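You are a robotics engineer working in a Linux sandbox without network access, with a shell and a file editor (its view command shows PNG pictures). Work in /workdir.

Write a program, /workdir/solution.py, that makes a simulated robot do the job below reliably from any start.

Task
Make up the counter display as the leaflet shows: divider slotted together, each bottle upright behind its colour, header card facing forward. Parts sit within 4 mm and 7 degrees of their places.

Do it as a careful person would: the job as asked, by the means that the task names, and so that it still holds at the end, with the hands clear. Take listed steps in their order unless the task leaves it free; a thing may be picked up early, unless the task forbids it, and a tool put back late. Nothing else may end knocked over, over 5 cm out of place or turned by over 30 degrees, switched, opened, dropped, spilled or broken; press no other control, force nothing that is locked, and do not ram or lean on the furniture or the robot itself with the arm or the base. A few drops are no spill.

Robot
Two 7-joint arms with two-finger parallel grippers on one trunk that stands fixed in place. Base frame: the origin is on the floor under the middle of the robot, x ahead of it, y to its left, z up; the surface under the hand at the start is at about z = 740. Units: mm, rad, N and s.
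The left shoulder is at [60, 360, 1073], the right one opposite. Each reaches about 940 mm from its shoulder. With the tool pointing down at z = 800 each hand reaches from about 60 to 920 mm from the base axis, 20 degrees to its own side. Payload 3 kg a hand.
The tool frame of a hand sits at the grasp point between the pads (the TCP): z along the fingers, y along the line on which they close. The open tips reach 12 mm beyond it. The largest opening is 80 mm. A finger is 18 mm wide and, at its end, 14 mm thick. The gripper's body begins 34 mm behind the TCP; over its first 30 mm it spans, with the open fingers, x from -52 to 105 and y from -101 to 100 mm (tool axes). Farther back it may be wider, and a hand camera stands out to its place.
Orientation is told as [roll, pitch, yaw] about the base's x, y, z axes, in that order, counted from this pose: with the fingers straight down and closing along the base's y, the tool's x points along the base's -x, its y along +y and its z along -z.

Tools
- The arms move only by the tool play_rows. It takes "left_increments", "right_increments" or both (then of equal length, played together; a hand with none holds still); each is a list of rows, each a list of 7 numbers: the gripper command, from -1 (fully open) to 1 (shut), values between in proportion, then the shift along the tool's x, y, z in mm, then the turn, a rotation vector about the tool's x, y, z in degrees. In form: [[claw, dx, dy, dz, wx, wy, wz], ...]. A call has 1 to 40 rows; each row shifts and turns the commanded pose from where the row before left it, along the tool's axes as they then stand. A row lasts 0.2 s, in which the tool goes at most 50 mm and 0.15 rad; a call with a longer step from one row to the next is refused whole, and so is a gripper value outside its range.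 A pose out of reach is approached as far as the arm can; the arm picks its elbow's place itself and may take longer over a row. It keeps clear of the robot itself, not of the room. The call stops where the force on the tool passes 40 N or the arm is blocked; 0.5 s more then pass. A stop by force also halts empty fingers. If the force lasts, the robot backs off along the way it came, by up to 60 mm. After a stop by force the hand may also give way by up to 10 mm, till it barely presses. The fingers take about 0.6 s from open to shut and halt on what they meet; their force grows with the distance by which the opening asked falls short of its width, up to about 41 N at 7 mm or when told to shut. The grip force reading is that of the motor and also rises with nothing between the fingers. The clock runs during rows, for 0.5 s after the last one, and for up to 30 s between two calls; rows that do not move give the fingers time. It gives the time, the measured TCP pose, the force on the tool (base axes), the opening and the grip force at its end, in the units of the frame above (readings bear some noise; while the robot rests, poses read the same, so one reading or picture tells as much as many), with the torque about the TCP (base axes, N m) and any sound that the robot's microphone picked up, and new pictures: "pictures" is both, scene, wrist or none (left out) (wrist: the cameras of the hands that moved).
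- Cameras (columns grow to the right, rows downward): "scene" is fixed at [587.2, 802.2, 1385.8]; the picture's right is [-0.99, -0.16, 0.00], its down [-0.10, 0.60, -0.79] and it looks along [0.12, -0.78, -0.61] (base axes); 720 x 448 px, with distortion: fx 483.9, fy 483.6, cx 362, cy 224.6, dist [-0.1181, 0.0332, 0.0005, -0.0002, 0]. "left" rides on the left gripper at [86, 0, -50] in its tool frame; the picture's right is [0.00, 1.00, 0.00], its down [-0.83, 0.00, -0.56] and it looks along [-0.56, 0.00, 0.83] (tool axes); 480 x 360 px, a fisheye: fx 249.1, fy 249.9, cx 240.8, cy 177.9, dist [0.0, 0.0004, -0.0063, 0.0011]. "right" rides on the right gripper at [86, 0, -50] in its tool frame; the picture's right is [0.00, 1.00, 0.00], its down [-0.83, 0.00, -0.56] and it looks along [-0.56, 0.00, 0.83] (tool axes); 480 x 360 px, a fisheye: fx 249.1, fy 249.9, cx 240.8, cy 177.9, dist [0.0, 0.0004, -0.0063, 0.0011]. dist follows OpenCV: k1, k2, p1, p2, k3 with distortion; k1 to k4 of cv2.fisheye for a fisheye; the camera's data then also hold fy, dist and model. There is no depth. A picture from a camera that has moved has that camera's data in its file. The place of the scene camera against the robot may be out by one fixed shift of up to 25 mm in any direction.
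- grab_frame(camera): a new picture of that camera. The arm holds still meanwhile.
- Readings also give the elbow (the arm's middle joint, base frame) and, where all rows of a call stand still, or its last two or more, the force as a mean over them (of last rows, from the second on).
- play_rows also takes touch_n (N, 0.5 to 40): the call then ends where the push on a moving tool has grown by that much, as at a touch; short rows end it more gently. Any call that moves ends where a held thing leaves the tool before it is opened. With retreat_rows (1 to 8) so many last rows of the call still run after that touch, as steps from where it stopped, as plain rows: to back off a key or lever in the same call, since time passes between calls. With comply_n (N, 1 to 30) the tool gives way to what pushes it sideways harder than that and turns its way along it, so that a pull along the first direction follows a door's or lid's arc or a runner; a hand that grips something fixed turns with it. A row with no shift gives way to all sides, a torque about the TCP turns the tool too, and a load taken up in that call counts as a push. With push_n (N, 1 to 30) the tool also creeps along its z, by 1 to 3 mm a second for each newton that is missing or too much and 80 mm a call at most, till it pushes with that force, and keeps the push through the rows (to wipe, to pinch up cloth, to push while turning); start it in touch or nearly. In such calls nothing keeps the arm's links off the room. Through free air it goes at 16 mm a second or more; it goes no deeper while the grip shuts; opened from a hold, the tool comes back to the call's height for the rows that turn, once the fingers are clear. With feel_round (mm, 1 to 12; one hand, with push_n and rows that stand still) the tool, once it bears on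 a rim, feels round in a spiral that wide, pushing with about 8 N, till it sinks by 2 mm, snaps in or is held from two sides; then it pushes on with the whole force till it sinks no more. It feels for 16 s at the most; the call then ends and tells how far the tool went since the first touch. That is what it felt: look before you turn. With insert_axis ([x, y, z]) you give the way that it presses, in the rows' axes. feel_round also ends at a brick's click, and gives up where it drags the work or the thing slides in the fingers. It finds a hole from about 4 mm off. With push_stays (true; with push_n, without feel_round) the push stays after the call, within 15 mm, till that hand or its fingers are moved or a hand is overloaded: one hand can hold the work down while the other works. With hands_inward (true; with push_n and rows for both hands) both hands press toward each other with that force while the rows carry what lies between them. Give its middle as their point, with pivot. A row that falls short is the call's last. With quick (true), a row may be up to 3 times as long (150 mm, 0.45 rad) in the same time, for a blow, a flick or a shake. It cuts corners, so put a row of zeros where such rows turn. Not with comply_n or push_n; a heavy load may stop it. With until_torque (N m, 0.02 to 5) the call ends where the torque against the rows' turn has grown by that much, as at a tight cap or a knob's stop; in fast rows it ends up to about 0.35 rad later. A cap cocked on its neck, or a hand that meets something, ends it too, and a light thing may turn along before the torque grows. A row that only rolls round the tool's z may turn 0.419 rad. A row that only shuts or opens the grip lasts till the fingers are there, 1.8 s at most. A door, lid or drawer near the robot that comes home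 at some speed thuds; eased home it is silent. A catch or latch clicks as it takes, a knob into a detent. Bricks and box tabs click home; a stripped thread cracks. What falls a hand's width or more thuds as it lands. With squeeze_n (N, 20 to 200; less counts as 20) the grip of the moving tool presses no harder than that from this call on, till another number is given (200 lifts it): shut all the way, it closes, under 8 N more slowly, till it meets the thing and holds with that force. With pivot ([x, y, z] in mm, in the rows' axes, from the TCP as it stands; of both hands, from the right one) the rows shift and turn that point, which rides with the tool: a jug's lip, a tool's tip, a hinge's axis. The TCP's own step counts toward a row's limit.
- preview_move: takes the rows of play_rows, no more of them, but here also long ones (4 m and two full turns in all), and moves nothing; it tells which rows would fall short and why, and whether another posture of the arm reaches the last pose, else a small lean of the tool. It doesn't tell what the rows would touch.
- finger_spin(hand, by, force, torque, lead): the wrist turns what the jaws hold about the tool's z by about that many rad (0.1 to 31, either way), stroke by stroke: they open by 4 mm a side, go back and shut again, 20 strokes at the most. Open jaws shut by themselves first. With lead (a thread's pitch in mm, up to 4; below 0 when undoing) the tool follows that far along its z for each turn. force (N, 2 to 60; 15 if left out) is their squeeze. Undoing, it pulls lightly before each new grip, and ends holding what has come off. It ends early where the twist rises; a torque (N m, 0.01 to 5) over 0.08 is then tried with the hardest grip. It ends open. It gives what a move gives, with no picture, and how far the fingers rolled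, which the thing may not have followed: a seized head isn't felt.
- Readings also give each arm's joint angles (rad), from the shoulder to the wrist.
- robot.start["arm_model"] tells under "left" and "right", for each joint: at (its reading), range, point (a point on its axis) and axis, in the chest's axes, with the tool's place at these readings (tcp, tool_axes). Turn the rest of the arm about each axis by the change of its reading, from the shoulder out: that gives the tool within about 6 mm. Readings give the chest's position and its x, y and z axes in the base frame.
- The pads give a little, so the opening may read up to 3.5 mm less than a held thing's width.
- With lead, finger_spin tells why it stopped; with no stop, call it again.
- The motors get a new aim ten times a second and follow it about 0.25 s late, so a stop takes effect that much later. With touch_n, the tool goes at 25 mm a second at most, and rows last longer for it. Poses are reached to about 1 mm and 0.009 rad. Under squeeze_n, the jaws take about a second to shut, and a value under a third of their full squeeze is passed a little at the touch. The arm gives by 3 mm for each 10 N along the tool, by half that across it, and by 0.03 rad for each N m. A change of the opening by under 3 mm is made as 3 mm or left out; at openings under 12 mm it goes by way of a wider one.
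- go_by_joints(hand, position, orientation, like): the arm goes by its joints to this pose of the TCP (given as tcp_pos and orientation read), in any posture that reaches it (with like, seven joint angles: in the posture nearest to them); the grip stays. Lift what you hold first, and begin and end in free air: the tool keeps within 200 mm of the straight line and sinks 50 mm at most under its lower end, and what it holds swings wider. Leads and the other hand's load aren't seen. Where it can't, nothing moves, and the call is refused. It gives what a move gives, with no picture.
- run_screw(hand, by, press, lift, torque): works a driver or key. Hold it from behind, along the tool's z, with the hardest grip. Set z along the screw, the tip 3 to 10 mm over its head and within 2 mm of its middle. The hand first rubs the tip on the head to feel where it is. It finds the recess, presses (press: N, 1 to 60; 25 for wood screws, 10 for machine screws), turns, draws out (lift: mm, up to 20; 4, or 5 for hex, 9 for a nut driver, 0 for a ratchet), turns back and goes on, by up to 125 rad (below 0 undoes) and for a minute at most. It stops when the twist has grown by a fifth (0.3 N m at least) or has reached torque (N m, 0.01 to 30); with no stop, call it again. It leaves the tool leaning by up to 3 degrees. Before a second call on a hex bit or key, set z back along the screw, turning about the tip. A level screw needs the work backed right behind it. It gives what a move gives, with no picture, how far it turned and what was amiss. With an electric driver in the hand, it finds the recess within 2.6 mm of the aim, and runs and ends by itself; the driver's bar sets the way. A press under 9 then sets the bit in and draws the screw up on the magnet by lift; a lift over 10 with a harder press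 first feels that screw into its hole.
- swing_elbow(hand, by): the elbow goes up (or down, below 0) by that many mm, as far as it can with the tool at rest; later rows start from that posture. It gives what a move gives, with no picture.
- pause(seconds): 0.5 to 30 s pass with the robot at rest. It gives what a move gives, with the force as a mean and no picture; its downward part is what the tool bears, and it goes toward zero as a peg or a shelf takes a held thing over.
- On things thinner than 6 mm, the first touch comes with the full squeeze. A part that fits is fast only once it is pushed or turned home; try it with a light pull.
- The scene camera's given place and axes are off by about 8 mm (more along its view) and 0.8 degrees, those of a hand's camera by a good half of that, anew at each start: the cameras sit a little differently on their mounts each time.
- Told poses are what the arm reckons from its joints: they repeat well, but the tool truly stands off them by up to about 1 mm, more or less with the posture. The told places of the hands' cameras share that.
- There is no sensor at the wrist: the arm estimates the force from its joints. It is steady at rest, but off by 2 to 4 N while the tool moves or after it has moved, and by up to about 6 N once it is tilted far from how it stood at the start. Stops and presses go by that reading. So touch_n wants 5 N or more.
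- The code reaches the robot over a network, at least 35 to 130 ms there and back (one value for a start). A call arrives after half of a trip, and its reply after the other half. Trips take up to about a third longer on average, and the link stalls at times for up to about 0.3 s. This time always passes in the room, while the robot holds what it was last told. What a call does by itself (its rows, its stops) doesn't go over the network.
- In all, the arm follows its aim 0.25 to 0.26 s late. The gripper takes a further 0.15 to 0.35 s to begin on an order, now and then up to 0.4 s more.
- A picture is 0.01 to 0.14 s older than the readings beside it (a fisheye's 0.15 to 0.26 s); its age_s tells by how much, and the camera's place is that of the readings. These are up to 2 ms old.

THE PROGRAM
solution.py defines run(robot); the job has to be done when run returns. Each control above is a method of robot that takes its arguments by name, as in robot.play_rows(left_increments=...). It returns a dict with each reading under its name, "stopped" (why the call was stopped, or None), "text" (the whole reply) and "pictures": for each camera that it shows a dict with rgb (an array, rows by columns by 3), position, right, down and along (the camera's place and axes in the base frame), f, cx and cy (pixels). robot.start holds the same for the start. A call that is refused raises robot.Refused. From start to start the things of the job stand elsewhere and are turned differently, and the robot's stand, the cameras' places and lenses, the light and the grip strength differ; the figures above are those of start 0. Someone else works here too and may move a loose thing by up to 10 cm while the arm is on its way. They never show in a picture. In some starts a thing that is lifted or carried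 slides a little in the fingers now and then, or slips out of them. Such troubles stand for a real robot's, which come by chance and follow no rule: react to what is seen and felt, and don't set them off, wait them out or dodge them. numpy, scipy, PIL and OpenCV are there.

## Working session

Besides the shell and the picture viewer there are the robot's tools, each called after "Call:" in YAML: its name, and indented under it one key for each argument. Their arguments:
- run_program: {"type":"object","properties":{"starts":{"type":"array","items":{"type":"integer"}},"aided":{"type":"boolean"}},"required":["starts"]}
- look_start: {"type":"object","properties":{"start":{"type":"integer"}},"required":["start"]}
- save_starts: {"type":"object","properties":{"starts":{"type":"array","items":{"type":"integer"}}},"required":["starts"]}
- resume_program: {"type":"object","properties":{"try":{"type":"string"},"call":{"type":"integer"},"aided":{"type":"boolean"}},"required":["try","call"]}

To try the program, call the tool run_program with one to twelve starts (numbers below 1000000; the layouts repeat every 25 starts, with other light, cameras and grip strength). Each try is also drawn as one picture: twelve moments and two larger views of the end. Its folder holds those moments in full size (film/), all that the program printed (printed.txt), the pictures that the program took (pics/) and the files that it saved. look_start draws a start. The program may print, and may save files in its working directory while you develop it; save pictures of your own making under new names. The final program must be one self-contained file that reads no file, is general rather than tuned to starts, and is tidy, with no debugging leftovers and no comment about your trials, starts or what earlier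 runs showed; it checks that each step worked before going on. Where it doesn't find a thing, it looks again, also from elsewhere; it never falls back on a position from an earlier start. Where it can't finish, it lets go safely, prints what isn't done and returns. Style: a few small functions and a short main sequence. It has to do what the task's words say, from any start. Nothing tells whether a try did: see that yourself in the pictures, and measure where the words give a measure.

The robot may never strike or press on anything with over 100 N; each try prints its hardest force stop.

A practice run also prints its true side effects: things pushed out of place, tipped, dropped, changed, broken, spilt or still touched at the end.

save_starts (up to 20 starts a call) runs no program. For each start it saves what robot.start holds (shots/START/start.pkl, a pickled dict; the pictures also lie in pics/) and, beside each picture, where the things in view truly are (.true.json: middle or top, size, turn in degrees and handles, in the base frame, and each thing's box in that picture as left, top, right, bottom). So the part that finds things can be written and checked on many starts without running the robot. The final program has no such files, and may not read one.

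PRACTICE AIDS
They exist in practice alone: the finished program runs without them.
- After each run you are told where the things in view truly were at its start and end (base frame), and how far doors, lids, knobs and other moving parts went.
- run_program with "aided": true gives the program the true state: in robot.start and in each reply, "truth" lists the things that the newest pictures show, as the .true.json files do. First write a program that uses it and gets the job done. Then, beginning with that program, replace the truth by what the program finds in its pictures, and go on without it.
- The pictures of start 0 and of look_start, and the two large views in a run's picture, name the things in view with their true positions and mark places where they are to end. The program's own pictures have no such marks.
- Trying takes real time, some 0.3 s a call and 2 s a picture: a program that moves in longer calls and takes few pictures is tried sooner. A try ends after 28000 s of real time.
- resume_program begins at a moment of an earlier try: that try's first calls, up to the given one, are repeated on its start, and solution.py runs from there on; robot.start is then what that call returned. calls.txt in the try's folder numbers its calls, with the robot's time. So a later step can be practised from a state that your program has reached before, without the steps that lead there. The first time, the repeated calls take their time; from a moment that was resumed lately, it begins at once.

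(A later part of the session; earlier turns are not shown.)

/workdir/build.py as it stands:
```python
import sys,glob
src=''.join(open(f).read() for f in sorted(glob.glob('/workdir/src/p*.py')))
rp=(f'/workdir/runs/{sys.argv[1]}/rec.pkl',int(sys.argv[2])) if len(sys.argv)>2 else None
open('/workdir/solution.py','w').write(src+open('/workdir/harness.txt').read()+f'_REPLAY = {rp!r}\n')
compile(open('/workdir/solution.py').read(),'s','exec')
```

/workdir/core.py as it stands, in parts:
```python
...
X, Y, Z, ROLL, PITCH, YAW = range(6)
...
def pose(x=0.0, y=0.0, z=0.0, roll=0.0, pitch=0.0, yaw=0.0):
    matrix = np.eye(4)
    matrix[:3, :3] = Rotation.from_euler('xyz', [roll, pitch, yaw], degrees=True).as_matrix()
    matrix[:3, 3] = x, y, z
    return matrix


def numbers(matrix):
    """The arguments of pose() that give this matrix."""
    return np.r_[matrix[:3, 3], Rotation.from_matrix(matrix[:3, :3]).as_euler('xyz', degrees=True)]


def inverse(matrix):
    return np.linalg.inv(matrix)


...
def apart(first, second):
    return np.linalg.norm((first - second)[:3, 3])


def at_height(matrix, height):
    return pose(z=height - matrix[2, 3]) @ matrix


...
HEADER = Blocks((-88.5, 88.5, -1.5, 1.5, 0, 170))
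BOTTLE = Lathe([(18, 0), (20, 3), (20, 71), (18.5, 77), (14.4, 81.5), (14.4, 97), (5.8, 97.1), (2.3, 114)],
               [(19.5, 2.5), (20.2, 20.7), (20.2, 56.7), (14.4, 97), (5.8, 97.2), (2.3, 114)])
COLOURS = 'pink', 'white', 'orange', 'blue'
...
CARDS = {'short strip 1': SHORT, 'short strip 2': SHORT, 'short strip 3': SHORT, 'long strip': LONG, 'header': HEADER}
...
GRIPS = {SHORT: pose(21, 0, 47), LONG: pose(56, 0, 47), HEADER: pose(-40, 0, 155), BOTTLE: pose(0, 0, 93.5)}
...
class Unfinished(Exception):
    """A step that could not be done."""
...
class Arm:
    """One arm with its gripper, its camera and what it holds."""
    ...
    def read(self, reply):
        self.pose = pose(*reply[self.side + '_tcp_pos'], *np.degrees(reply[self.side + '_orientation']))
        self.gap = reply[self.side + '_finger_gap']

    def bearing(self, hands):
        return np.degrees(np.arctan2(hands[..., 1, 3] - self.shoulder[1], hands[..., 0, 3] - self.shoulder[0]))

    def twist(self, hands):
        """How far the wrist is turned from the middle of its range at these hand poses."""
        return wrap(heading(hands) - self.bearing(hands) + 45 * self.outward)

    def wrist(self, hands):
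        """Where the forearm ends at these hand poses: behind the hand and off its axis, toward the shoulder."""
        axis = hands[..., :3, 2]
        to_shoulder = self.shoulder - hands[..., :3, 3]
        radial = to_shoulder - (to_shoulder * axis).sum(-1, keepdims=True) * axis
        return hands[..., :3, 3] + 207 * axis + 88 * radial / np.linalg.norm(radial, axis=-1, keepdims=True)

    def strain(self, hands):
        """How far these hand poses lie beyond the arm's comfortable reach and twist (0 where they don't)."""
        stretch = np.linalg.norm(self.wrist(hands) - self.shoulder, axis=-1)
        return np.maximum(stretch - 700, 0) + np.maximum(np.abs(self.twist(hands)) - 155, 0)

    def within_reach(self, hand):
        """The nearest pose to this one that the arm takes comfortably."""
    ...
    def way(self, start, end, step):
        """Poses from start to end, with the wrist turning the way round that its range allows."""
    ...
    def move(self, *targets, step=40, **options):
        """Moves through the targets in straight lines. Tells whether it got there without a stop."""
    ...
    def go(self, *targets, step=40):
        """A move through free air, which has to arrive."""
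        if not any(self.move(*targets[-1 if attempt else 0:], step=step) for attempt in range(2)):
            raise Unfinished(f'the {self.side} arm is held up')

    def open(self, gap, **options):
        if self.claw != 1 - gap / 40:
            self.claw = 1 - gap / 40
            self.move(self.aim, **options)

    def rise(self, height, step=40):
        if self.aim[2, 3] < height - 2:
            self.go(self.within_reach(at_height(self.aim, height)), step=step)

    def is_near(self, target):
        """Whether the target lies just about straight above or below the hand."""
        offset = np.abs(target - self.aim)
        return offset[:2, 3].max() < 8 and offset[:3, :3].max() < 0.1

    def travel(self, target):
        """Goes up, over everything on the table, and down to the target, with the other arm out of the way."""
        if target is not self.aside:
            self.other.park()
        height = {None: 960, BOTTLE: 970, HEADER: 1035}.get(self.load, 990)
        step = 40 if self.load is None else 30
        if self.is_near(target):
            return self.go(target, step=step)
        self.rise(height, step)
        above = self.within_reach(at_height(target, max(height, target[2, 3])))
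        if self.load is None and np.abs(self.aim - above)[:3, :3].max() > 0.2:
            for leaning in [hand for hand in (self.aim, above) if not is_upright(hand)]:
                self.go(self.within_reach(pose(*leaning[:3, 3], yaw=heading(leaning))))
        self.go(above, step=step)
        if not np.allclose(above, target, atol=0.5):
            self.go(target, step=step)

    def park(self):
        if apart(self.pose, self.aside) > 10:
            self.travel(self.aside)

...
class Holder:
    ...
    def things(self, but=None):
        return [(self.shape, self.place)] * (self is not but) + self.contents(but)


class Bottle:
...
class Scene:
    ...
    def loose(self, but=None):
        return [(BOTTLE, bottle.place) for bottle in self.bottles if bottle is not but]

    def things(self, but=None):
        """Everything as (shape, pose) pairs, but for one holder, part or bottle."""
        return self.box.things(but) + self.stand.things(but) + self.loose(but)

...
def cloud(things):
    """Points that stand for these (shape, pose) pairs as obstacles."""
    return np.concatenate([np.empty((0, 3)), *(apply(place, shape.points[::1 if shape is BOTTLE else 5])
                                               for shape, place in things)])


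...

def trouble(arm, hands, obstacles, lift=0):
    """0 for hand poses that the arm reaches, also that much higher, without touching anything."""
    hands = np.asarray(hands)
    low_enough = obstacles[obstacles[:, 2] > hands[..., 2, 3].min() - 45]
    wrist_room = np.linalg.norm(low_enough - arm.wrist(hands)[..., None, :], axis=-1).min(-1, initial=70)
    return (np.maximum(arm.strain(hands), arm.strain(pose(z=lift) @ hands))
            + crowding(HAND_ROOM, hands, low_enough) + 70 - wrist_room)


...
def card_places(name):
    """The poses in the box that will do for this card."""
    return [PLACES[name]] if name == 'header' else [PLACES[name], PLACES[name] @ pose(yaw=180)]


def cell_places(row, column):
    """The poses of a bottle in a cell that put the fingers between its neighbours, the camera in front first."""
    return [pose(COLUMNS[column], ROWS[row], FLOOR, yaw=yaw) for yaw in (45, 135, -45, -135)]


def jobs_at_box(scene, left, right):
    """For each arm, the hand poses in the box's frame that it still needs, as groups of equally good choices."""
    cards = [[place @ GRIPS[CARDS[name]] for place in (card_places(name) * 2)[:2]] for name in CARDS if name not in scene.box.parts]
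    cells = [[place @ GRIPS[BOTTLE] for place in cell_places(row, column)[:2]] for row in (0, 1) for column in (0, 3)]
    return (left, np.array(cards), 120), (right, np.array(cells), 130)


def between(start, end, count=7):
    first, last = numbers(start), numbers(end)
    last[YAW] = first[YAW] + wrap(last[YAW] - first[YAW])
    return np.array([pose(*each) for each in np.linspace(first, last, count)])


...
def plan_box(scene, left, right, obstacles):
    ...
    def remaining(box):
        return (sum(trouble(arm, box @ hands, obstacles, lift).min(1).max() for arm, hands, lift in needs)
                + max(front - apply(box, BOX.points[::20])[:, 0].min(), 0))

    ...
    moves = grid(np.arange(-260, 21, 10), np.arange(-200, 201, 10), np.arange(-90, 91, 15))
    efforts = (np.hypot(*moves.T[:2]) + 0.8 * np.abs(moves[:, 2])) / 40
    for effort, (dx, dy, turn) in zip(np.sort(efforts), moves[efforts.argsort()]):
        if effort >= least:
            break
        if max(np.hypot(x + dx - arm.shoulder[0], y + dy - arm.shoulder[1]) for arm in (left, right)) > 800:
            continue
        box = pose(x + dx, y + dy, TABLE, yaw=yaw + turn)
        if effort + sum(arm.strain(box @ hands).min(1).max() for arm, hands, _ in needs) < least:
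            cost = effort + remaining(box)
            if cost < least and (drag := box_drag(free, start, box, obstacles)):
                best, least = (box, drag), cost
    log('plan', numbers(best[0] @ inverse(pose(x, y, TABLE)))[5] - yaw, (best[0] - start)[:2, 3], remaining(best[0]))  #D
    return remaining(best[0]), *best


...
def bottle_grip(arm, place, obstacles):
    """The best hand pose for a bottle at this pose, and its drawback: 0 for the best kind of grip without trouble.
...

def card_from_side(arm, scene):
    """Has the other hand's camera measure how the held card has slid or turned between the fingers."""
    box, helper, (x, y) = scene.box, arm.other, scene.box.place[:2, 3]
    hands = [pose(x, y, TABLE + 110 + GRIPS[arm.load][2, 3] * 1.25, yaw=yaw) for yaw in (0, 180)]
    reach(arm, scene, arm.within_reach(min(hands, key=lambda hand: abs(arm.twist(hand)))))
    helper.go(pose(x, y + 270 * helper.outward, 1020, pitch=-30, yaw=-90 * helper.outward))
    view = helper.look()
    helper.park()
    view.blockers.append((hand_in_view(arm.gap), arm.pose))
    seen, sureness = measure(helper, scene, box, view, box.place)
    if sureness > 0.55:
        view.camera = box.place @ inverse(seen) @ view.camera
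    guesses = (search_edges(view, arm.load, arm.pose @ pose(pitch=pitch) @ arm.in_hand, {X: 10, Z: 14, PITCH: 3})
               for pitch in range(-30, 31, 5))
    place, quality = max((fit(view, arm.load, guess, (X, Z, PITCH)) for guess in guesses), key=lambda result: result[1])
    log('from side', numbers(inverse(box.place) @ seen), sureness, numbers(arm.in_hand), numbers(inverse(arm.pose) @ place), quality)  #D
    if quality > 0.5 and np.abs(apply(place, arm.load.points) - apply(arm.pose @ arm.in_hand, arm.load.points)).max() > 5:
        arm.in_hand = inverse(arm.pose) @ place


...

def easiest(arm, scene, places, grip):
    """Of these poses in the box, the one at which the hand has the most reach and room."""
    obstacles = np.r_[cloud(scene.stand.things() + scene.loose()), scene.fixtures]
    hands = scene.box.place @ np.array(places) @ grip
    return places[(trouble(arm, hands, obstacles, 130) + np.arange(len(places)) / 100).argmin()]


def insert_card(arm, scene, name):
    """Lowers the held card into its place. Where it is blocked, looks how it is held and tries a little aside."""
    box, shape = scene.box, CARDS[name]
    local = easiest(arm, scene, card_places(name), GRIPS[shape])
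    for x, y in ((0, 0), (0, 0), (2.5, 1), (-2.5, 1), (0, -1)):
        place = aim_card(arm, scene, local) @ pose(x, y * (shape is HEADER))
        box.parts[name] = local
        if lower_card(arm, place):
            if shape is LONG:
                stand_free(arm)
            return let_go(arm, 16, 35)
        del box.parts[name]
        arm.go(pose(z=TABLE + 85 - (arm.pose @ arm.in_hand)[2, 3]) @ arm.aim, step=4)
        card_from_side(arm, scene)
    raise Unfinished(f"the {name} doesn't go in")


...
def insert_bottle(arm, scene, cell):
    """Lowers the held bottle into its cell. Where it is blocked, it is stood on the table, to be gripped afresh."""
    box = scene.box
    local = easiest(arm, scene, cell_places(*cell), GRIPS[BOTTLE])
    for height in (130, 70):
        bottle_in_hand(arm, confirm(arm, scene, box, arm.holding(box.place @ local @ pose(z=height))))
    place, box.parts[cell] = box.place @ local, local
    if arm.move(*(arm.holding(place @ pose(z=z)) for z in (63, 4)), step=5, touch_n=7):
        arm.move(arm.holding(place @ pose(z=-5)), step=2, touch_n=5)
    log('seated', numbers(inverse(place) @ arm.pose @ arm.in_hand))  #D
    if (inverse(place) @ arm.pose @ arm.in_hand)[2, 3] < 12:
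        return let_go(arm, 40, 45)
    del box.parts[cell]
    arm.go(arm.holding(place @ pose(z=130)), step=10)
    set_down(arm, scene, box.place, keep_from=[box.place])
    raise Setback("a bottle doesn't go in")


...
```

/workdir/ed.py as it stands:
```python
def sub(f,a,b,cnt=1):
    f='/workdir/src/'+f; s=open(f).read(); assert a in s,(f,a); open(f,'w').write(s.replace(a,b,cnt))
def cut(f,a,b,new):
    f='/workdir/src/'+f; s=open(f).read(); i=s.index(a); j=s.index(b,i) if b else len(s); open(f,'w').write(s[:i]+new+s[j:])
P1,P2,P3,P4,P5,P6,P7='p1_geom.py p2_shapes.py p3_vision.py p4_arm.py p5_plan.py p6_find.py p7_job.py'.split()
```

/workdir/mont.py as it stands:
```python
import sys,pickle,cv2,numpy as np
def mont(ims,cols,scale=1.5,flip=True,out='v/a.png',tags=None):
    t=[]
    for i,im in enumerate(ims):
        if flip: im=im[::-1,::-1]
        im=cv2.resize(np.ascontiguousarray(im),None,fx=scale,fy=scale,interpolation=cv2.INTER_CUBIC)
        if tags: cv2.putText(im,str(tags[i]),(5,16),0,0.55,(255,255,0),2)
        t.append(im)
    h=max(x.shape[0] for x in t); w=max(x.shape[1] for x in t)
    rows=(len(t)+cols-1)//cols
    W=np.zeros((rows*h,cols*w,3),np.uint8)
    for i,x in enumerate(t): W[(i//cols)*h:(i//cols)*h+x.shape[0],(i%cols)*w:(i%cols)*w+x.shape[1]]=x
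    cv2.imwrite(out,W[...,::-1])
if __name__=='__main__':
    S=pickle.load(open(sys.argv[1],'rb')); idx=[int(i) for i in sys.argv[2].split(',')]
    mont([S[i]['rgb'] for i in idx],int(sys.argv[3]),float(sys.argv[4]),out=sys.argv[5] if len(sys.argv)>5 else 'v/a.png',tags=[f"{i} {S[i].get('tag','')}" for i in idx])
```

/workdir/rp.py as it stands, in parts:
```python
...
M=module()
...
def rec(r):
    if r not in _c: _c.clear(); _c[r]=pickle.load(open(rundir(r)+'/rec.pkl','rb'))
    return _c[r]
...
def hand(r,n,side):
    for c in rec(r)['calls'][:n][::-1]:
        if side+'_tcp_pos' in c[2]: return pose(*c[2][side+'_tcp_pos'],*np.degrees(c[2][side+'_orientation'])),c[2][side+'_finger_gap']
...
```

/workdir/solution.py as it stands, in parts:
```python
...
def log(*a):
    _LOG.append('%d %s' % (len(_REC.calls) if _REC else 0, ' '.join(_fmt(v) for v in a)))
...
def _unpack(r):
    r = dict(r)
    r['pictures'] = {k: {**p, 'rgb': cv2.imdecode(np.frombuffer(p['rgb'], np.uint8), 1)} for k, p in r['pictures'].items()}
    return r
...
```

```bash
cd /workdir && ./lg 021_start9 511 520 all; python - <<'E'
from rp import *
r=rec('021_start9')
for n in (340,345,356,366,408,433,478,492,496,500,504,510,513,516,517,518):
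    c=r['calls'][n-1]
    if 'right_joint angles' in c[2]: print(n,c[0],np.array(c[2]['right_joint angles']),c[2]['right_elbow'],c[2]['right_tcp_pos'],np.degrees(c[2]['right_orientation']))
print([j['range'] for j in r['start']['arm_model']['right']['joints']] if 'joints' in r['start']['arm_model']['right'] else r['start']['arm_model']['right'])
print(r['calls'][516][2].get('text'))
E
```

```text
511   r [637.5 -173.1 878.5 0.0 0.0 17.9] e [-0.1 0.6 0.1 0.1 0.2 0.3] g 48.00 F (-0.10 1.20 -0.30) 
513   bottle white [638.4 -172.9] 0.60 1.00
514   r [638.4 -172.9 878.5 0.0 0.0 17.9] e [0.0 0.3 -0.9 0.1 0.2 0.3] g 48.00 F (0.30 0.90 0.00) 
515   r [638.4 -172.9 833.5 0.0 0.0 17.9] e [0.4 0.3 0.2 0.1 0.1 -0.2] g 48.00 F (-0.50 1.60 -0.40) 
516   r [638.5 -172.8 833.5 0.0 0.0 17.9] e [0.4 -0.0 0.3 -0.0 0.1 -0.2] g 27.50 F (-0.50 1.30 -0.40) 
517   r [620.3 84.1 967.5 0.0 0.0 -52.6] e [33.8 -21.1 -4.4 -0.1 0.0 10.8] g 27.50 F (-1.20 0.40 -1.20) ASTRAY
518   r [620.3 84.1 967.5 0.0 0.0 -52.6] e [34.1 -21.3 -4.4 -0.1 0.0 10.9] g 27.50 F (-0.90 0.30 -1.00) ASTRAY
518 STOPPED the right arm is held up
518 set down [635.0 -165.0 833.5 0.0 0.0 -58.6]
519   r [635.0 -165.0 847.5 0.0 0.0 -58.6] e [-0.3 -0.9 0.2 0.2 -0.1 -0.2] g 27.50 F (-1.10 1.50 -1.90) 
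520   r [635.0 -165.0 827.5 0.0 0.0 -58.6] e [-0.3 -1.0 8.5 0.2 -0.1 -0.2] g 27.50 F (-0.10 2.60 -0.10) TOUCH 9
340 play_rows [ 0.8  -0.5  -0.66  2.44 -0.34  1.13 -0.18] [31.1, -462.9, 1382.2] [480.1, -329.2, 1080.1] [-0.17  0.11 30.19]
366 play_rows [ 1.18  0.89 -0.81  1.45  0.68  1.1   1.15] [223.0, -123.8, 1230.1] [658.6, 32.6, 907.6] [  0.11  -0.4  -52.48]
408 play_rows [ 1.14  0.93 -0.84  1.2   0.67  1.29  1.25] [233.9, -124.9, 1218.8] [665.7, 78.7, 966.9] [ -0.11   0.11 -52.48]
433 play_rows [ 1.25  0.76 -0.94  1.56  0.65  1.16  1.09] [203.0, -141.0, 1268.9] [653.0, -10.9, 967.2] [  0.     0.   -52.65]
478 play_rows [ 1.    0.99 -0.65  0.95  0.55  1.34  1.39] [264.1, -133.9, 1189.9] [670.4, 123.1, 967.2] [  0.23   0.11 -52.43]
492 play_rows [ 1.    1.09 -0.62  1.    0.59  1.22  1.37] [268.0, -124.0, 1161.0] [671.5, 122.9, 882.5] [ -0.23   0.06 -52.54]
500 play_rows [ 2.84 -0.79 -2.08  1.26 -0.67  1.46  1.22] [322.0, -366.1, 1267.0] [720.9, -100.6, 1079.6] [  0.     0.23 -30.02]
504 pause [ 1.85 -0.47 -1.17  2.21 -0.48  1.17  1.44] [164.1, -450.1, 1369.0] [481.1, -100.3, 1079.9] [  0.    -0.23 -30.02]
516 play_rows [ 2.52 -0.91 -2.12  1.92 -0.99  0.93  0.6 ] [324.9, -463.8, 1234.0] [638.8, -172.7, 833.8] [ 0.    0.11 17.7 ]
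517 play_rows [ 2.86 -1.31 -1.6   1.48 -1.31  1.57  1.93] [377.0, -365.1, 1152.2] [624.1, 44.5, 963.1] [ -0.11   0.   -41.83]
518 play_rows [ 2.86 -1.31 -1.6   1.48 -1.31  1.56  1.92] [377.1, -366.0, 1152.1] [624.1, 44.1, 963.1] [ -0.11   0.   -41.71]
{'at': [0.2323, 0.1138, 0.08221, 1.98112, -0.01117, 1.0458, 0.32009], 'range': [[-2.86234, 2.86234], [-1.72788, 1.72788], [-2.86234, 2.86234], [0.10472, 3.03687], [-2.86234, 2.86234], [-0.57596, 3.12414], [-3.64774, 2.07694]], 'point': [[60.0, -360.0, 0.0], [60.0, -360.0, 0.0], [94.9, -351.7, 314.0], [172.8, -326.4, 304.6], [528.0, -209.9, 184.0], [528.0, -209.9, 184.0], [611.7, -182.2, 77.1]], 'axis': [[0.0, 0.0, 1.0], [-0.2302, 0.9732, 0.0], [0.1104, 0.0261, 0.9935], [-0.3088, 0.9511, 0.0093], [0.8222, 0.2718, -0.5001], [-0.3141, 0.9494, -0.0004], [0.0014, 0.0001, -1.0]], 'slides': [False, False, False, False, False, False, False], 'tcp': [611.8, -182.2, -22.9], 'tool_axes': [[-1.0, 0.0005, -0.0014], [0.0005, 1.0, 0.0001], [0.0014, 0.0001, -1.0]]}
None
```

```bash
cd /workdir && cat > t16.py <<'E'
from rp import *
import sys
for r in sys.argv[1:]:
    R=rec(r); out=[]
    for side in('left','right'):
        J=np.array([[n+1,*c[2][side+'_joint angles'],*c[2][side+'_tcp_pos']] for n,c in enumerate(R['calls']) if side+'_joint angles' in c[2]])
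        k=np.abs(J[:,3]).argmax()
        out.append('%s j1 %.1f..%.1f j3 %.1f..%.1f j5 %.1f..%.1f j7 %.1f..%.1f @%d %s'%(side[0],J[:,1].min(),J[:,1].max(),J[:,3].min(),J[:,3].max(),J[:,5].min(),J[:,5].max(),J[:,7].min(),J[:,7].max(),J[k,0],J[k,8:].round()))
    print(r,' | '.join(out))
E
python t16.py 017_start0 019_start1 019_start13 019_start6 020_start16 020_start18 020_start24 020_start3 020_start5 021_start2 021_start3 021_start9; python - <<'E'
import sys; sys.path.insert(0,'/workdir')
from rp import *
r=rec('021_start9')
for n in range(491,517):
    c=r['calls'][n-1]
    if c[0]=='play_rows': print(n,np.array(c[2]['right_joint angles']),c[2]['right_elbow'],c[2]['right_tcp_pos'],np.degrees(c[2]['right_orientation'])[2].round())
print(r['start']['arm_model']['left']['range'])
E
```

```text
017_start0 l j1 -0.5..0.4 j3 -0.4..1.0 j5 -0.8..0.0 j7 -3.2..1.7 @122 [616. 119. 990.] | r j1 -0.5..0.5 j3 -0.3..0.8 j5 -1.1..0.1 j7 -2.9..1.7 @362 [ 835. -297.  970.]
019_start1 l j1 -0.3..1.0 j3 -0.6..0.9 j5 -0.7..0.4 j7 -2.7..1.9 @147 [599.  59. 960.] | r j1 -0.6..1.9 j3 -2.4..0.5 j5 -0.5..0.9 j7 -3.0..1.8 @500 [ 400. -500. 1060.]
019_start13 l j1 -0.3..0.6 j3 -0.5..0.7 j5 -0.6..0.0 j7 -2.2..1.7 @181 [568. -82. 960.] | r j1 -0.6..1.1 j3 -1.2..0.5 j5 -0.5..0.8 j7 -2.1..1.7 @480 [ 625. -347. 1020.]
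019_start6 l j1 -1.2..0.4 j3 -0.4..1.1 j5 -1.1..0.5 j7 -2.7..2.1 @187 [657.   5. 961.] | r j1 -0.6..0.5 j3 -0.3..0.7 j5 -0.9..0.6 j7 -3.0..1.8 @404 [ 683. -241.  960.]
020_start16 l j1 0.1..0.6 j3 -0.4..0.7 j5 -0.6..0.0 j7 -2.3..1.8 @63 [ 625. -180.  960.] | r j1 -2.5..0.0 j3 0.3..2.3 j5 -0.8..0.3 j7 -1.4..2.0 @43 [ 401. -499. 1061.]
020_start18 l j1 -0.5..0.6 j3 -0.5..1.0 j5 -0.9..0.2 j7 -2.6..1.9 @176 [637.   5. 960.] | r j1 -0.6..1.7 j3 -1.1..0.6 j5 -0.6..0.6 j7 -3.0..1.8 @535 [ 458. -465.  930.]
020_start24 l j1 -0.2..0.6 j3 -0.5..0.5 j5 -0.5..0.1 j7 -1.8..1.7 @141 [622. -38. 960.] | r j1 -0.7..0.7 j3 -0.3..0.7 j5 -0.5..0.2 j7 -1.6..1.8 @308 [ 581. -168.  960.]
020_start3 l j1 -0.7..0.4 j3 -0.4..0.6 j5 -0.5..0.2 j7 -2.0..1.8 @74 [ 690.  320. 1060.] | r j1 -0.6..0.8 j3 -0.3..1.0 j5 -0.8..0.2 j7 -2.1..1.8 @333 [553. 151. 966.]
020_start5 l j1 -0.7..0.7 j3 -0.5..1.1 j5 -1.0..0.2 j7 -2.5..1.9 @175 [610. -49. 960.] | r j1 -0.7..0.3 j3 -0.1..0.8 j5 -1.2..0.2 j7 -2.9..1.8 @413 [ 841. -319.  959.]
021_start2 l j1 -0.5..0.7 j3 -0.5..0.5 j5 -0.5..0.1 j7 -1.6..1.7 @139 [777. 152. 959.] | r j1 -0.7..0.3 j3 -0.2..0.6 j5 -0.4..0.5 j7 -1.8..1.7 @112 [ 708. -141.  959.]
021_start3 l j1 -0.5..0.5 j3 -0.4..0.6 j5 -0.5..0.1 j7 -2.1..1.8 @57 [ 591.  142. 1040.] | r j1 -0.7..0.6 j3 -0.3..0.7 j5 -0.6..0.6 j7 -1.7..1.8 @81 [619. 110. 960.]
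021_start9 l j1 -0.4..1.2 j3 -0.9..0.5 j5 -0.5..0.7 j7 -3.0..1.7 @260 [580. 281. 960.] | r j1 -0.6..2.9 j3 -2.1..0.6 j5 -1.4..0.9 j7 -3.5..2.1 @515 [ 639. -172.  834.]
492 [ 1.    1.09 -0.62  1.    0.59  1.22  1.37] [268.0, -124.0, 1161.0] [671.5, 122.9, 882.5] -53.0
493 [ 0.99  1.01 -0.63  0.93  0.54  1.35  1.39] [267.9, -135.0, 1185.0] [672.3, 122.6, 959.8] -53.0
494 [ 1.06 -0.64 -0.88  2.43 -0.51  1.19  1.01] [45.0, -518.0, 1358.8] [481.1, -331.1, 1079.5] -30.0
497 [ 2.37 -0.59 -2.08  1.54 -0.52  1.33  0.87] [259.9, -455.1, 1313.1] [721.6, -329.6, 1080.0] -30.0
500 [ 2.84 -0.79 -2.08  1.26 -0.67  1.46  1.22] [322.0, -366.1, 1267.0] [720.9, -100.6, 1079.6] -30.0
503 [ 1.84 -0.47 -1.17  2.21 -0.48  1.17  1.44] [164.1, -450.1, 1369.0] [480.7, -100.3, 1079.5] -30.0
506 [ 1.85 -0.47 -1.17  2.21 -0.48  1.17  1.44] [164.1, -450.1, 1369.0] [481.0, -100.3, 1079.8] -30.0
507 [ 2.41 -0.76 -1.91  1.88 -0.8   1.12  0.49] [288.0, -461.1, 1284.1] [645.4, -169.6, 958.6] 18.0
508 [ 2.44 -0.79 -1.96  1.89 -0.84  1.07  0.52] [296.9, -462.0, 1273.0] [645.5, -169.3, 929.1] 18.0
511 [ 2.46 -0.84 -2.04  1.94 -0.92  0.99  0.56] [309.0, -466.0, 1256.0] [637.2, -172.6, 878.6] 18.0
514 [ 2.47 -0.84 -2.04  1.93 -0.92  0.99  0.56] [310.0, -466.2, 1255.1] [638.3, -172.6, 877.6] 18.0
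515 [ 2.52 -0.91 -2.12  1.92 -0.99  0.93  0.6 ] [325.0, -464.2, 1233.1] [638.7, -172.5, 833.7] 18.0
516 [ 2.52 -0.91 -2.12  1.92 -0.99  0.93  0.6 ] [324.9, -463.8, 1234.0] [638.8, -172.7, 833.8] 18.0
[[-2.86234, 2.86234], [-1.72788, 1.72788], [-2.86234, 2.86234], [0.10472, 3.03687], [-2.86234, 2.86234], [-0.57596, 3.12414], [-3.64774, 2.07694]]
```

```bash
cd /workdir && python - <<'E'
from rp import *
class R: start=M._unpack(rec('021_start2')['start'])
l=Arm(R,'left')
for H in (pose(745.6,-52.8,867.8,0,4.4,-74.6),pose(745.6,-52.8,867.8,0,0,-74.6),pose(736.3,-52.7,793.4,0,0.4,-74.7),hand('021_start2',270,'left')[0],hand('021_start2',258,'left')[0]):
    print(np.linalg.norm(l.wrist(H)-l.shoulder),l.twist(H))
for n in (255,258,270): print(rec('021_start2')['calls'][n-1][2]['left_joint angles'])
E
./lg 021_start2 254 262 all
```

```text
724.0318142110875 1.4521607162685655
712.284224691631 1.452160716268537
709.0117879798936 1.6928839246057237
718.4906347491831 1.2794911063927827
719.1889521004997 1.361310144407156
[0.499, 1.304, 0.18, 0.483, -0.225, 1.414, -0.709]
[0.552, 1.377, 0.002, 0.426, -0.051, 1.391, -0.74]
[0.55, 1.265, 0.0, 0.548, -0.049, 1.379, -0.74]
254 confirm box [687.1 -38.5 15.4] moved [0.0 -0.8 0.1] 0.96
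254 corner -0.40 0.48 -0.36 0.52
254 card_in_hand [-20.9 1.4 -46.6 -0.0 -0.4 0.1] 0.84
254 long [-0.1 0.2 0.0 0.0 0.0 -0.3] 0.77
255   l [745.3 -51.5 867.8 -0.0 4.4 -74.7] e [-4.0 -0.3 -2.1 0.1 -0.3 0.1] g 2.90 F (-0.90 0.90 -0.20) ASTRAY
256   l [745.3 -51.5 867.8 -0.0 4.4 -74.7] e [-3.2 -1.0 -2.3 0.0 -0.4 0.1] g 2.90 F (-1.10 0.00 0.40) 
257 snap
258   l [736.3 -52.7 793.4 0.0 0.4 -74.7] e [-2.1 6.6 39.6 -0.1 3.7 0.1] g 2.90 F (-1.20 0.80 -0.20) ASTRAY
258 seated [-2.7 6.5 44.0 -0.1 3.7 0.1]
259   l [742.2 -49.2 870.0 -0.1 4.1 -74.6] e [-1.0 -0.1 0.8 0.1 -0.1 -0.0] g 2.90 F (-0.80 0.30 -1.40) 
260   l [687.1 -38.5 908.8 0.0 0.0 -0.0] e [-0.3 -0.3 0.6 0.4 -0.1 0.1] g 2.90 F (0.20 0.50 -1.20) 
261   r [687.1 -308.5 1020.0 0.0 -30.0 90.0] e [-0.7 0.9 0.1 0.1 -0.1 -0.3] g 80.00 F (1.20 -1.50 0.10) 
```

```bash
cd /workdir && cat t4.py; python - <<'E'
from ed import *
sub(P4,'''    def strain(self, hands):
        """How far these hand poses lie beyond the arm's comfortable reach and twist (0 where they don't)."""
        stretch = np.linalg.norm(self.wrist(hands) - self.shoulder, axis=-1)
        return np.maximum(stretch - 700, 0) +''','''    def strain(self, hands, margin=0):
        """How far these hand poses lie beyond the arm's comfortable reach and twist (0 where they don't)."""
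        stretch = np.linalg.norm(self.wrist(hands) - self.shoulder, axis=-1)
        return np.maximum(stretch + margin - 700, 0) +''')
cut(P4,"    def travel(self, target):","    def park(self):",'''    def swing(self, hand):
        """Goes by the joints to a pose high over the table, so that the elbow comes back to its place on top."""
        posture = -self.outward * self.bearing(hand), 20, 0, 105, 0, 70, self.outward * self.twist(hand) - 45
        try:
            self.read(self.robot.go_by_joints(hand=self.side, position=hand[:3, 3].tolist(),
                                              orientation=np.radians(numbers(hand)[3:]).tolist(),
                                              like=np.radians(posture).tolist()))
        except self.robot.Refused as r:
            log('REFUSED', r)  #D
            return
        log(' ', self.side[0], 'swing', numbers(hand), 'e', numbers(inverse(hand) @ self.pose), '')  #D
        self.aim = self.pose

    def travel(self, target):
        """Goes up, over everything on the table, and down to the target, with the other arm out of the way."""
        if target is not self.aside:
            self.other.park()
        height, step = 1035 if self.load is HEADER else 990, 30 if self.load else 40
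        above = self.within_reach(at_height(target, max(height, target[2, 3])))
        if self.is_near(target):
            return self.go(target, step=step)
        self.rise(height, step)
        if self.load is None:
            self.swing(above)
        self.go(above, target, step=step)

''')
sub(P5,'''def trouble(arm, hands, obstacles, lift=0):''','''def trouble(arm, hands, obstacles, lift=0, margin=0):''')
sub(P5,'''(np.maximum(arm.strain(hands), arm.strain(pose(z=lift) @ hands))''','''(np.maximum(arm.strain(hands, margin), arm.strain(pose(z=lift) @ hands, margin))''')
cut(P5,"def jobs_at_box","def between",'''def entries(shape, places):
    """For each of these poses in the box, the hand poses that put a thing there: at the end, and tipped on the way in."""
    tipped = pose(pitch=4 * np.sign(GRIPS[shape][0, 3]))
    return np.array([[place @ GRIPS[shape], place @ tipped @ GRIPS[shape]] for place in places])


def jobs_at_box(scene, left, right):
    """For each arm, the hand poses in the box's frame that it still needs, as groups of equally good choices."""
    cards = [entries(CARDS[name], (card_places(name) * 2)[:2]) for name in CARDS if name not in scene.box.parts]
    cells = [entries(BOTTLE, cell_places(row, column)[:2])[:, :1] for row in (0, 1) for column in (0, 3)]
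    return (left, np.array(cards)), (right, np.array(cells))


''')
sub(P5,"sum(trouble(arm, box @ hands, obstacles, lift).min(1).max() for arm, hands, lift in needs)","sum(trouble(arm, box @ hands, obstacles, 120, 6).max(2).min(1).max() for arm, hands in needs)")
sub(P5,"sum(arm.strain(box @ hands).min(1).max() for arm, hands, _ in needs)","sum(arm.strain(box @ hands, 6).max(2).min(1).max() for arm, hands in needs)")
cut(P7,"def easiest","def insert_card",'''def easiest(arm, scene, shape, places):
    """Of these poses in the box, the one at which the hand has the most reach and room."""
    obstacles = np.r_[cloud(scene.stand.things() + scene.loose()), scene.fixtures]
    troubles = trouble(arm, scene.box.place @ entries(shape, places), obstacles, 120).max(1)
    return places[(troubles + np.arange(len(places)) / 100).argmin()]


''')
sub(P7,"easiest(arm, scene, card_places(name), GRIPS[shape])","easiest(arm, scene, shape, card_places(name))")
sub(P7,"easiest(arm, scene, cell_places(*cell), GRIPS[BOTTLE])","easiest(arm, scene, BOTTLE, cell_places(*cell))")
E
```

```text
from dev import *
import time
core.log=lambda *a:None
def lay(s):
    T={}
    for c in ['scene','left','right']:
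        for t in json.load(open(f'shots/{s}/pics/000_{c}.true.json'))['things']: T[(t['name'],tuple(t['centre']))]=t
    sc=Scene(); info={}
    for t in T.values():
        if 'box' in t['name']: sc.box.place=sc.box.home=tpose(t)
        if 'long' in t['name']: sc.stand.place=sc.stand.home=pose(*t['centre'][:2],740,yaw=t['yaw'])@pose(y=-55)
        if 'header' in t['name']: info['header']=tpose(t)
        if 'bottle' in t['name']: sc.bottles.append(Bottle(t['name'].split()[0],t['centre'][:2]))
    class R: start=pickle.load(open(f'shots/{s}/start.pkl','rb'))
    return sc,Arm(R,'left'),Arm(R,'right'),info
if __name__=='__main__':
  for s in range(25):
    sc,left,right,info=lay(s); stand=sc.stand; t=time.time()
    goal=plan_stand(stand,left)
    on_stand = [(STAND, pose()), (HEADER, HEADER_ASIDE), *((CARDS[name], local) for name, local in stand.parts.items())]
    obstacles = cloud(sc.loose() + [(shape, base @ local) for shape, local in on_stand for base in (stand.place, goal)])
    rem,place,drag=plan_box(sc,left,right,obstacles)
    lean=[round(numbers(bottle_grip(right,b.place,cloud(sc.things(but=b))))[PITCH]) for b in sc.bottles if b.colour in COLOURS]
    print(s,'hdr',np.round(numbers(inverse(stand.place)@info['header'])[[1,5]]),'box',np.round(numbers(sc.box.place)[[0,1,5]]),'->',np.round(numbers(place)[[0,1,5]]),drag and drag[0].side,'rem %.0f'%rem,'pull %.0f'%apart(goal,stand.place),'lean',[l for l in lean if l],'%.0fs'%(time.time()-t))
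```

```bash
cd /workdir && python - <<'E'
from ed import *
sub(P7,'''    for x, y in ((0, 0), (0, 0), (2.5, 1), (-2.5, 1), (0, -1)):
        place = aim_card''','''    for x, y in ((0, 0), (0, 0), (2.5, 1), (-2.5, 1), (0, -1)):
        card_from_side(arm, scene)
        place = aim_card''')
sub(P7,'''step=4)
        card_from_side(arm, scene)
    raise''','''step=4)
    raise''')
sub(P7,"Where it is blocked, looks how it is held and tries a little aside.","Where it is blocked, looks again and tries a little aside.")
sub(P7,'''    helper.go(pose(x, y + 270 * helper.outward, 1020, pitch=-30, yaw=-90 * helper.outward))
''','''    lookout = pose(x, y + 270 * helper.outward, 1020, pitch=-30, yaw=-90 * helper.outward)
    helper.swing(lookout)
    helper.go(lookout)
''')
sub(P7,".max() > 5:\n        arm.in_hand",".max() > 3:\n        arm.in_hand")
sub(P4,'''        if not any(self.move(*targets[-1 if attempt else 0:], step=step) for attempt in range(2)):
            raise Unfinished(f'the {self.side} arm is held up')''','''        if not self.move(*targets, step=step):
            nearest = np.argmin([apart(target, self.pose) for target in targets])
            if not self.move(*targets[nearest:], step=step):
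                raise Unfinished(f'the {self.side} arm is held up')''')
sub(P4,"except self.robot.Refused as r:\n            log('REFUSED', r)  #D","except self.robot.Refused:\n            log('REFUSED', __import__('sys').exc_info()[1])  #D")
s=open('t4.py').read()
s=s.replace("Bottle(t['name'].split()[0],t['centre'][:2])","Bottle(t['name'].split()[0],pose(*t['centre'][:2],740))").replace("    class R:","    sc.fixtures=np.empty((0,3))\n    class R:")
s=s.replace("lean=[round(numbers(bottle_grip(right,b.place,cloud(sc.things(but=b))))[PITCH]) for b in sc.bottles if b.colour in COLOURS]","lean=[round(float(bottle_grip(right,b.place,cloud(sc.things(but=b)))[1]),1) for b in sc.bottles if b.colour in COLOURS]").replace("'hdr',np.round(numbers(inverse(stand.place)@info['header'])[[1,5]]),","")
open('t4.py','w').write(s)
E
python t4.py
```

```text
0 box [808. 113. -12.] -> [648.  93. -42.] left rem 0 pull 0 lean [0.3, 0.1, 0.2] 3s
1 box [808.  72. -19.] -> [668.  42. -34.] left rem 0 pull 0 lean [0.1, 0.1] 4s
2 box [ 770. -114.   15.] -> [680. -44.  45.] left rem 0 pull 50 lean [] 1s
3 box [620. 122. 101.] -> [620. 112. 131.] right rem 0 pull 0 lean [] 0s
4 box [605. -41.  46.] -> [605. -41.  46.] () rem 0 pull 0 lean [] 0s
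5 box [ 770. -122.  -17.] -> [660. -72. -17.] left rem 0 pull 20 lean [0.3] 1s
6 box [744.  64. 131.] -> [674.  -6.  71.] left rem 2 pull 0 lean [0.3, 0.2, 0.2] 13s
7 box [758. 187. 167.] -> [638.  97. 137.] left rem 0 pull 0 lean [0.1] 1s
8 box [522.  23. 145.] -> [522.  23. 145.] () rem 0 pull 0 lean [] 0s
9 box [760. 134. 174.] -> [670. 104. 129.] left rem 33 pull 210 lean [0.1, 0.1, 13.2] 28s
10 box [ 651.   32. -119.] -> [ 651.   32. -119.] () rem 3 pull 50 lean [0.3, 0.1] 0s
11 box [629. 162. -16.] -> [619. 142. -46.] left rem 0 pull 0 lean [0.1] 1s
12 box [693. -20. 176.] -> [643.   0. 176.] left rem 0 pull 0 lean [] 1s
13 box [ 733.  -54. -162.] -> [ 683.  -24. -102.] left rem 0 pull 130 lean [] 4s
14 box [631.   3. -16.] -> [631.   3. -16.] () rem 0 pull 50 lean [] 0s
15 box [ 606.  -11. -138.] -> [ 606.  -11. -138.] () rem 0 pull 20 lean [] 0s
16 box [669. -39. -93.] -> [669. -39. -93.] () rem 0 pull 100 lean [0.1] 0s
17 box [667. -54. 157.] -> [627. -34. 157.] left rem 0 pull 20 lean [0.1] 1s
18 box [782.  11. -24.] -> [682.   1. -24.] left rem 0 pull 60 lean [0.4, 0.1, 0.3] 1s
19 box [779. -81.  48.] -> [659. -21.  48.] right rem 0 pull 0 lean [] 4s
20 box [ 692.  -89. -105.] -> [ 662.  -59. -105.] left rem 0 pull 0 lean [] 0s
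21 box [608.  54. 175.] -> [608.  54. 175.] () rem 0 pull 40 lean [] 0s
22 box [690.  91.  95.] -> [650.  71. 140.] left rem 0 pull 0 lean [] 1s
23 box [671.  78. -82.] -> [661.  68. -67.] left rem 0 pull 20 lean [0.1, 0.1] 1s
24 box [ 750.  -43. -140.] -> [690. -23. -95.] left rem 0 pull 0 lean [] 1s
```

```bash
cd /workdir && python build.py
```

```text
(no output)
```

Call:
run_program:
  starts: [3,7]
  aided: true

```text
start 3: the program ran to its end; ended at 1003 s after 695 calls; force stops 0; side effects: none; picture: runs/022_start3/film.png
truly, at the start (base frame, mm): counter box middle [620.0, 122.0, 771.0], turned 101.0 degrees; long divider strip middle [747.0, 333.0, 777.0], turned -87.0 degrees; short divider strip middle [582.0, 324.0, 777.0], turned -87.0 degrees; short divider strip middle [637.0, 327.0, 777.0], turned -87.0 degrees; short divider strip middle [692.0, 330.0, 777.0], turned -87.0 degrees; header card middle [800.0, 336.0, 833.0], turned -87.0 degrees; blue display bottle middle [496.0, -132.0, 797.0], turned -148.0 degrees; white display bottle middle [488.0, -215.0, 797.0], turned -98.0 degrees; pink display bottle middle [509.0, -339.0, 797.0], turned -86.0 degrees; orange display bottle middle [639.0, -82.0, 797.0], turned -100.0 degrees; blue display bottle middle [575.0, -327.0, 797.0], turned -89.0 degrees; white display bottle middle [720.0, -70.0, 797.0], turned -100.0 degrees; orange display bottle middle [715.0, -258.0, 797.0], turned -112.0 degrees; pink display bottle middle [774.0, -321.0, 797.0], turned -95.0 degrees; purple display bottle middle [575.0, -232.0, 797.0], turned -67.0 degrees; strip stand middle [692.0, 330.0, 752.0], turned -87.0 degrees
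truly, at the end (base frame, mm): counter box middle [618.0, 99.0, 771.0], turned 132.0 degrees; long divider strip middle [620.0, 102.0, 773.0], turned -49.0 degrees; short divider strip middle [620.0, 102.0, 773.0], turned -138.0 degrees; short divider strip middle [650.0, 67.0, 773.0], turned -139.0 degrees; short divider strip middle [590.0, 136.0, 773.0], turned -139.0 degrees; header card middle [583.0, 69.0, 829.0], turned 132.0 degrees; blue display bottle middle [559.0, 137.0, 801.0], turned 130.0 degrees; white display bottle middle [649.0, 100.0, 801.0], turned 63.0 degrees; pink display bottle middle [681.0, 66.0, 801.0], turned 118.0 degrees; orange display bottle middle [587.0, 104.0, 801.0], turned 51.0 degrees; blue display bottle middle [593.0, 168.0, 801.0], turned 83.0 degrees; white display bottle middle [617.0, 70.0, 801.0], turned 54.0 degrees; orange display bottle middle [622.0, 134.0, 801.0], turned 56.0 degrees; pink display bottle middle [648.0, 37.0, 801.0], turned -174.0 degrees; purple display bottle middle [575.0, -232.0, 797.0], turned -67.0 degrees
The display is made up.

start 7: the program ran to its end; ended at 1145 s after 780 calls; force stops 0; side effects: none; picture: runs/022_start7/film.png
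truly, at the start (base frame, mm): counter box middle [758.0, 187.0, 771.0], turned 167.0 degrees; long divider strip middle [673.0, 416.0, 777.0], turned -88.0 degrees; short divider strip middle [508.0, 410.0, 777.0], turned -88.0 degrees; short divider strip middle [563.0, 412.0, 777.0], turned -88.0 degrees; short divider strip middle [618.0, 414.0, 777.0], turned -88.0 degrees; header card middle [726.0, 418.0, 833.0], turned -88.0 degrees; blue display bottle middle [553.0, 0.0, 797.0], turned -122.0 degrees; white display bottle middle [536.0, -116.0, 797.0], turned -101.0 degrees; pink display bottle middle [548.0, -302.0, 797.0], turned 48.0 degrees; orange display bottle middle [647.0, -67.0, 797.0], turned -113.0 degrees; blue display bottle middle [519.0, -219.0, 797.0], turned -74.0 degrees; white display bottle middle [754.0, -60.0, 797.0], turned -109.0 degrees; orange display bottle middle [845.0, -174.0, 797.0], turned -104.0 degrees; pink display bottle middle [798.0, -277.0, 797.0], turned -59.0 degrees; purple display bottle middle [625.0, -182.0, 797.0], turned -67.0 degrees; strip stand middle [618.0, 414.0, 752.0], turned -88.0 degrees
truly, at the end (base frame, mm): counter box middle [613.0, 86.0, 771.0], turned 166.0 degrees; long divider strip middle [613.0, 90.0, 773.0], turned -14.0 degrees; short divider strip middle [613.0, 90.0, 773.0], turned -104.0 degrees; short divider strip middle [657.0, 79.0, 773.0], turned -103.0 degrees; short divider strip middle [569.0, 101.0, 773.0], turned -105.0 degrees; header card middle [724.0, 503.0, 830.0], turned -88.0 degrees; blue display bottle middle [553.0, 5.0, 797.0], turned -116.0 degrees; white display bottle middle [640.0, 106.0, 801.0], turned 82.0 degrees; pink display bottle middle [673.0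, 52.0, 801.0], turned -109.0 degrees; orange display bottle middle [585.0, 73.0, 801.0], turned 71.0 degrees; blue display bottle middle [543.0, 85.0, 801.0], turned 120.0 degrees; white display bottle middle [628.0, 61.0, 801.0], turned 79.0 degrees; orange display bottle middle [597.0, 117.0, 801.0], turned 93.0 degrees; pink display bottle middle [684.0, 95.0, 801.0], turned -117.0 degrees; strip stand middle [617.0, 414.0, 752.0], turned -87.0 degrees
Stopped: no blue bottle is in sight.
Not in the display: the header, 1 of the bottles.
```

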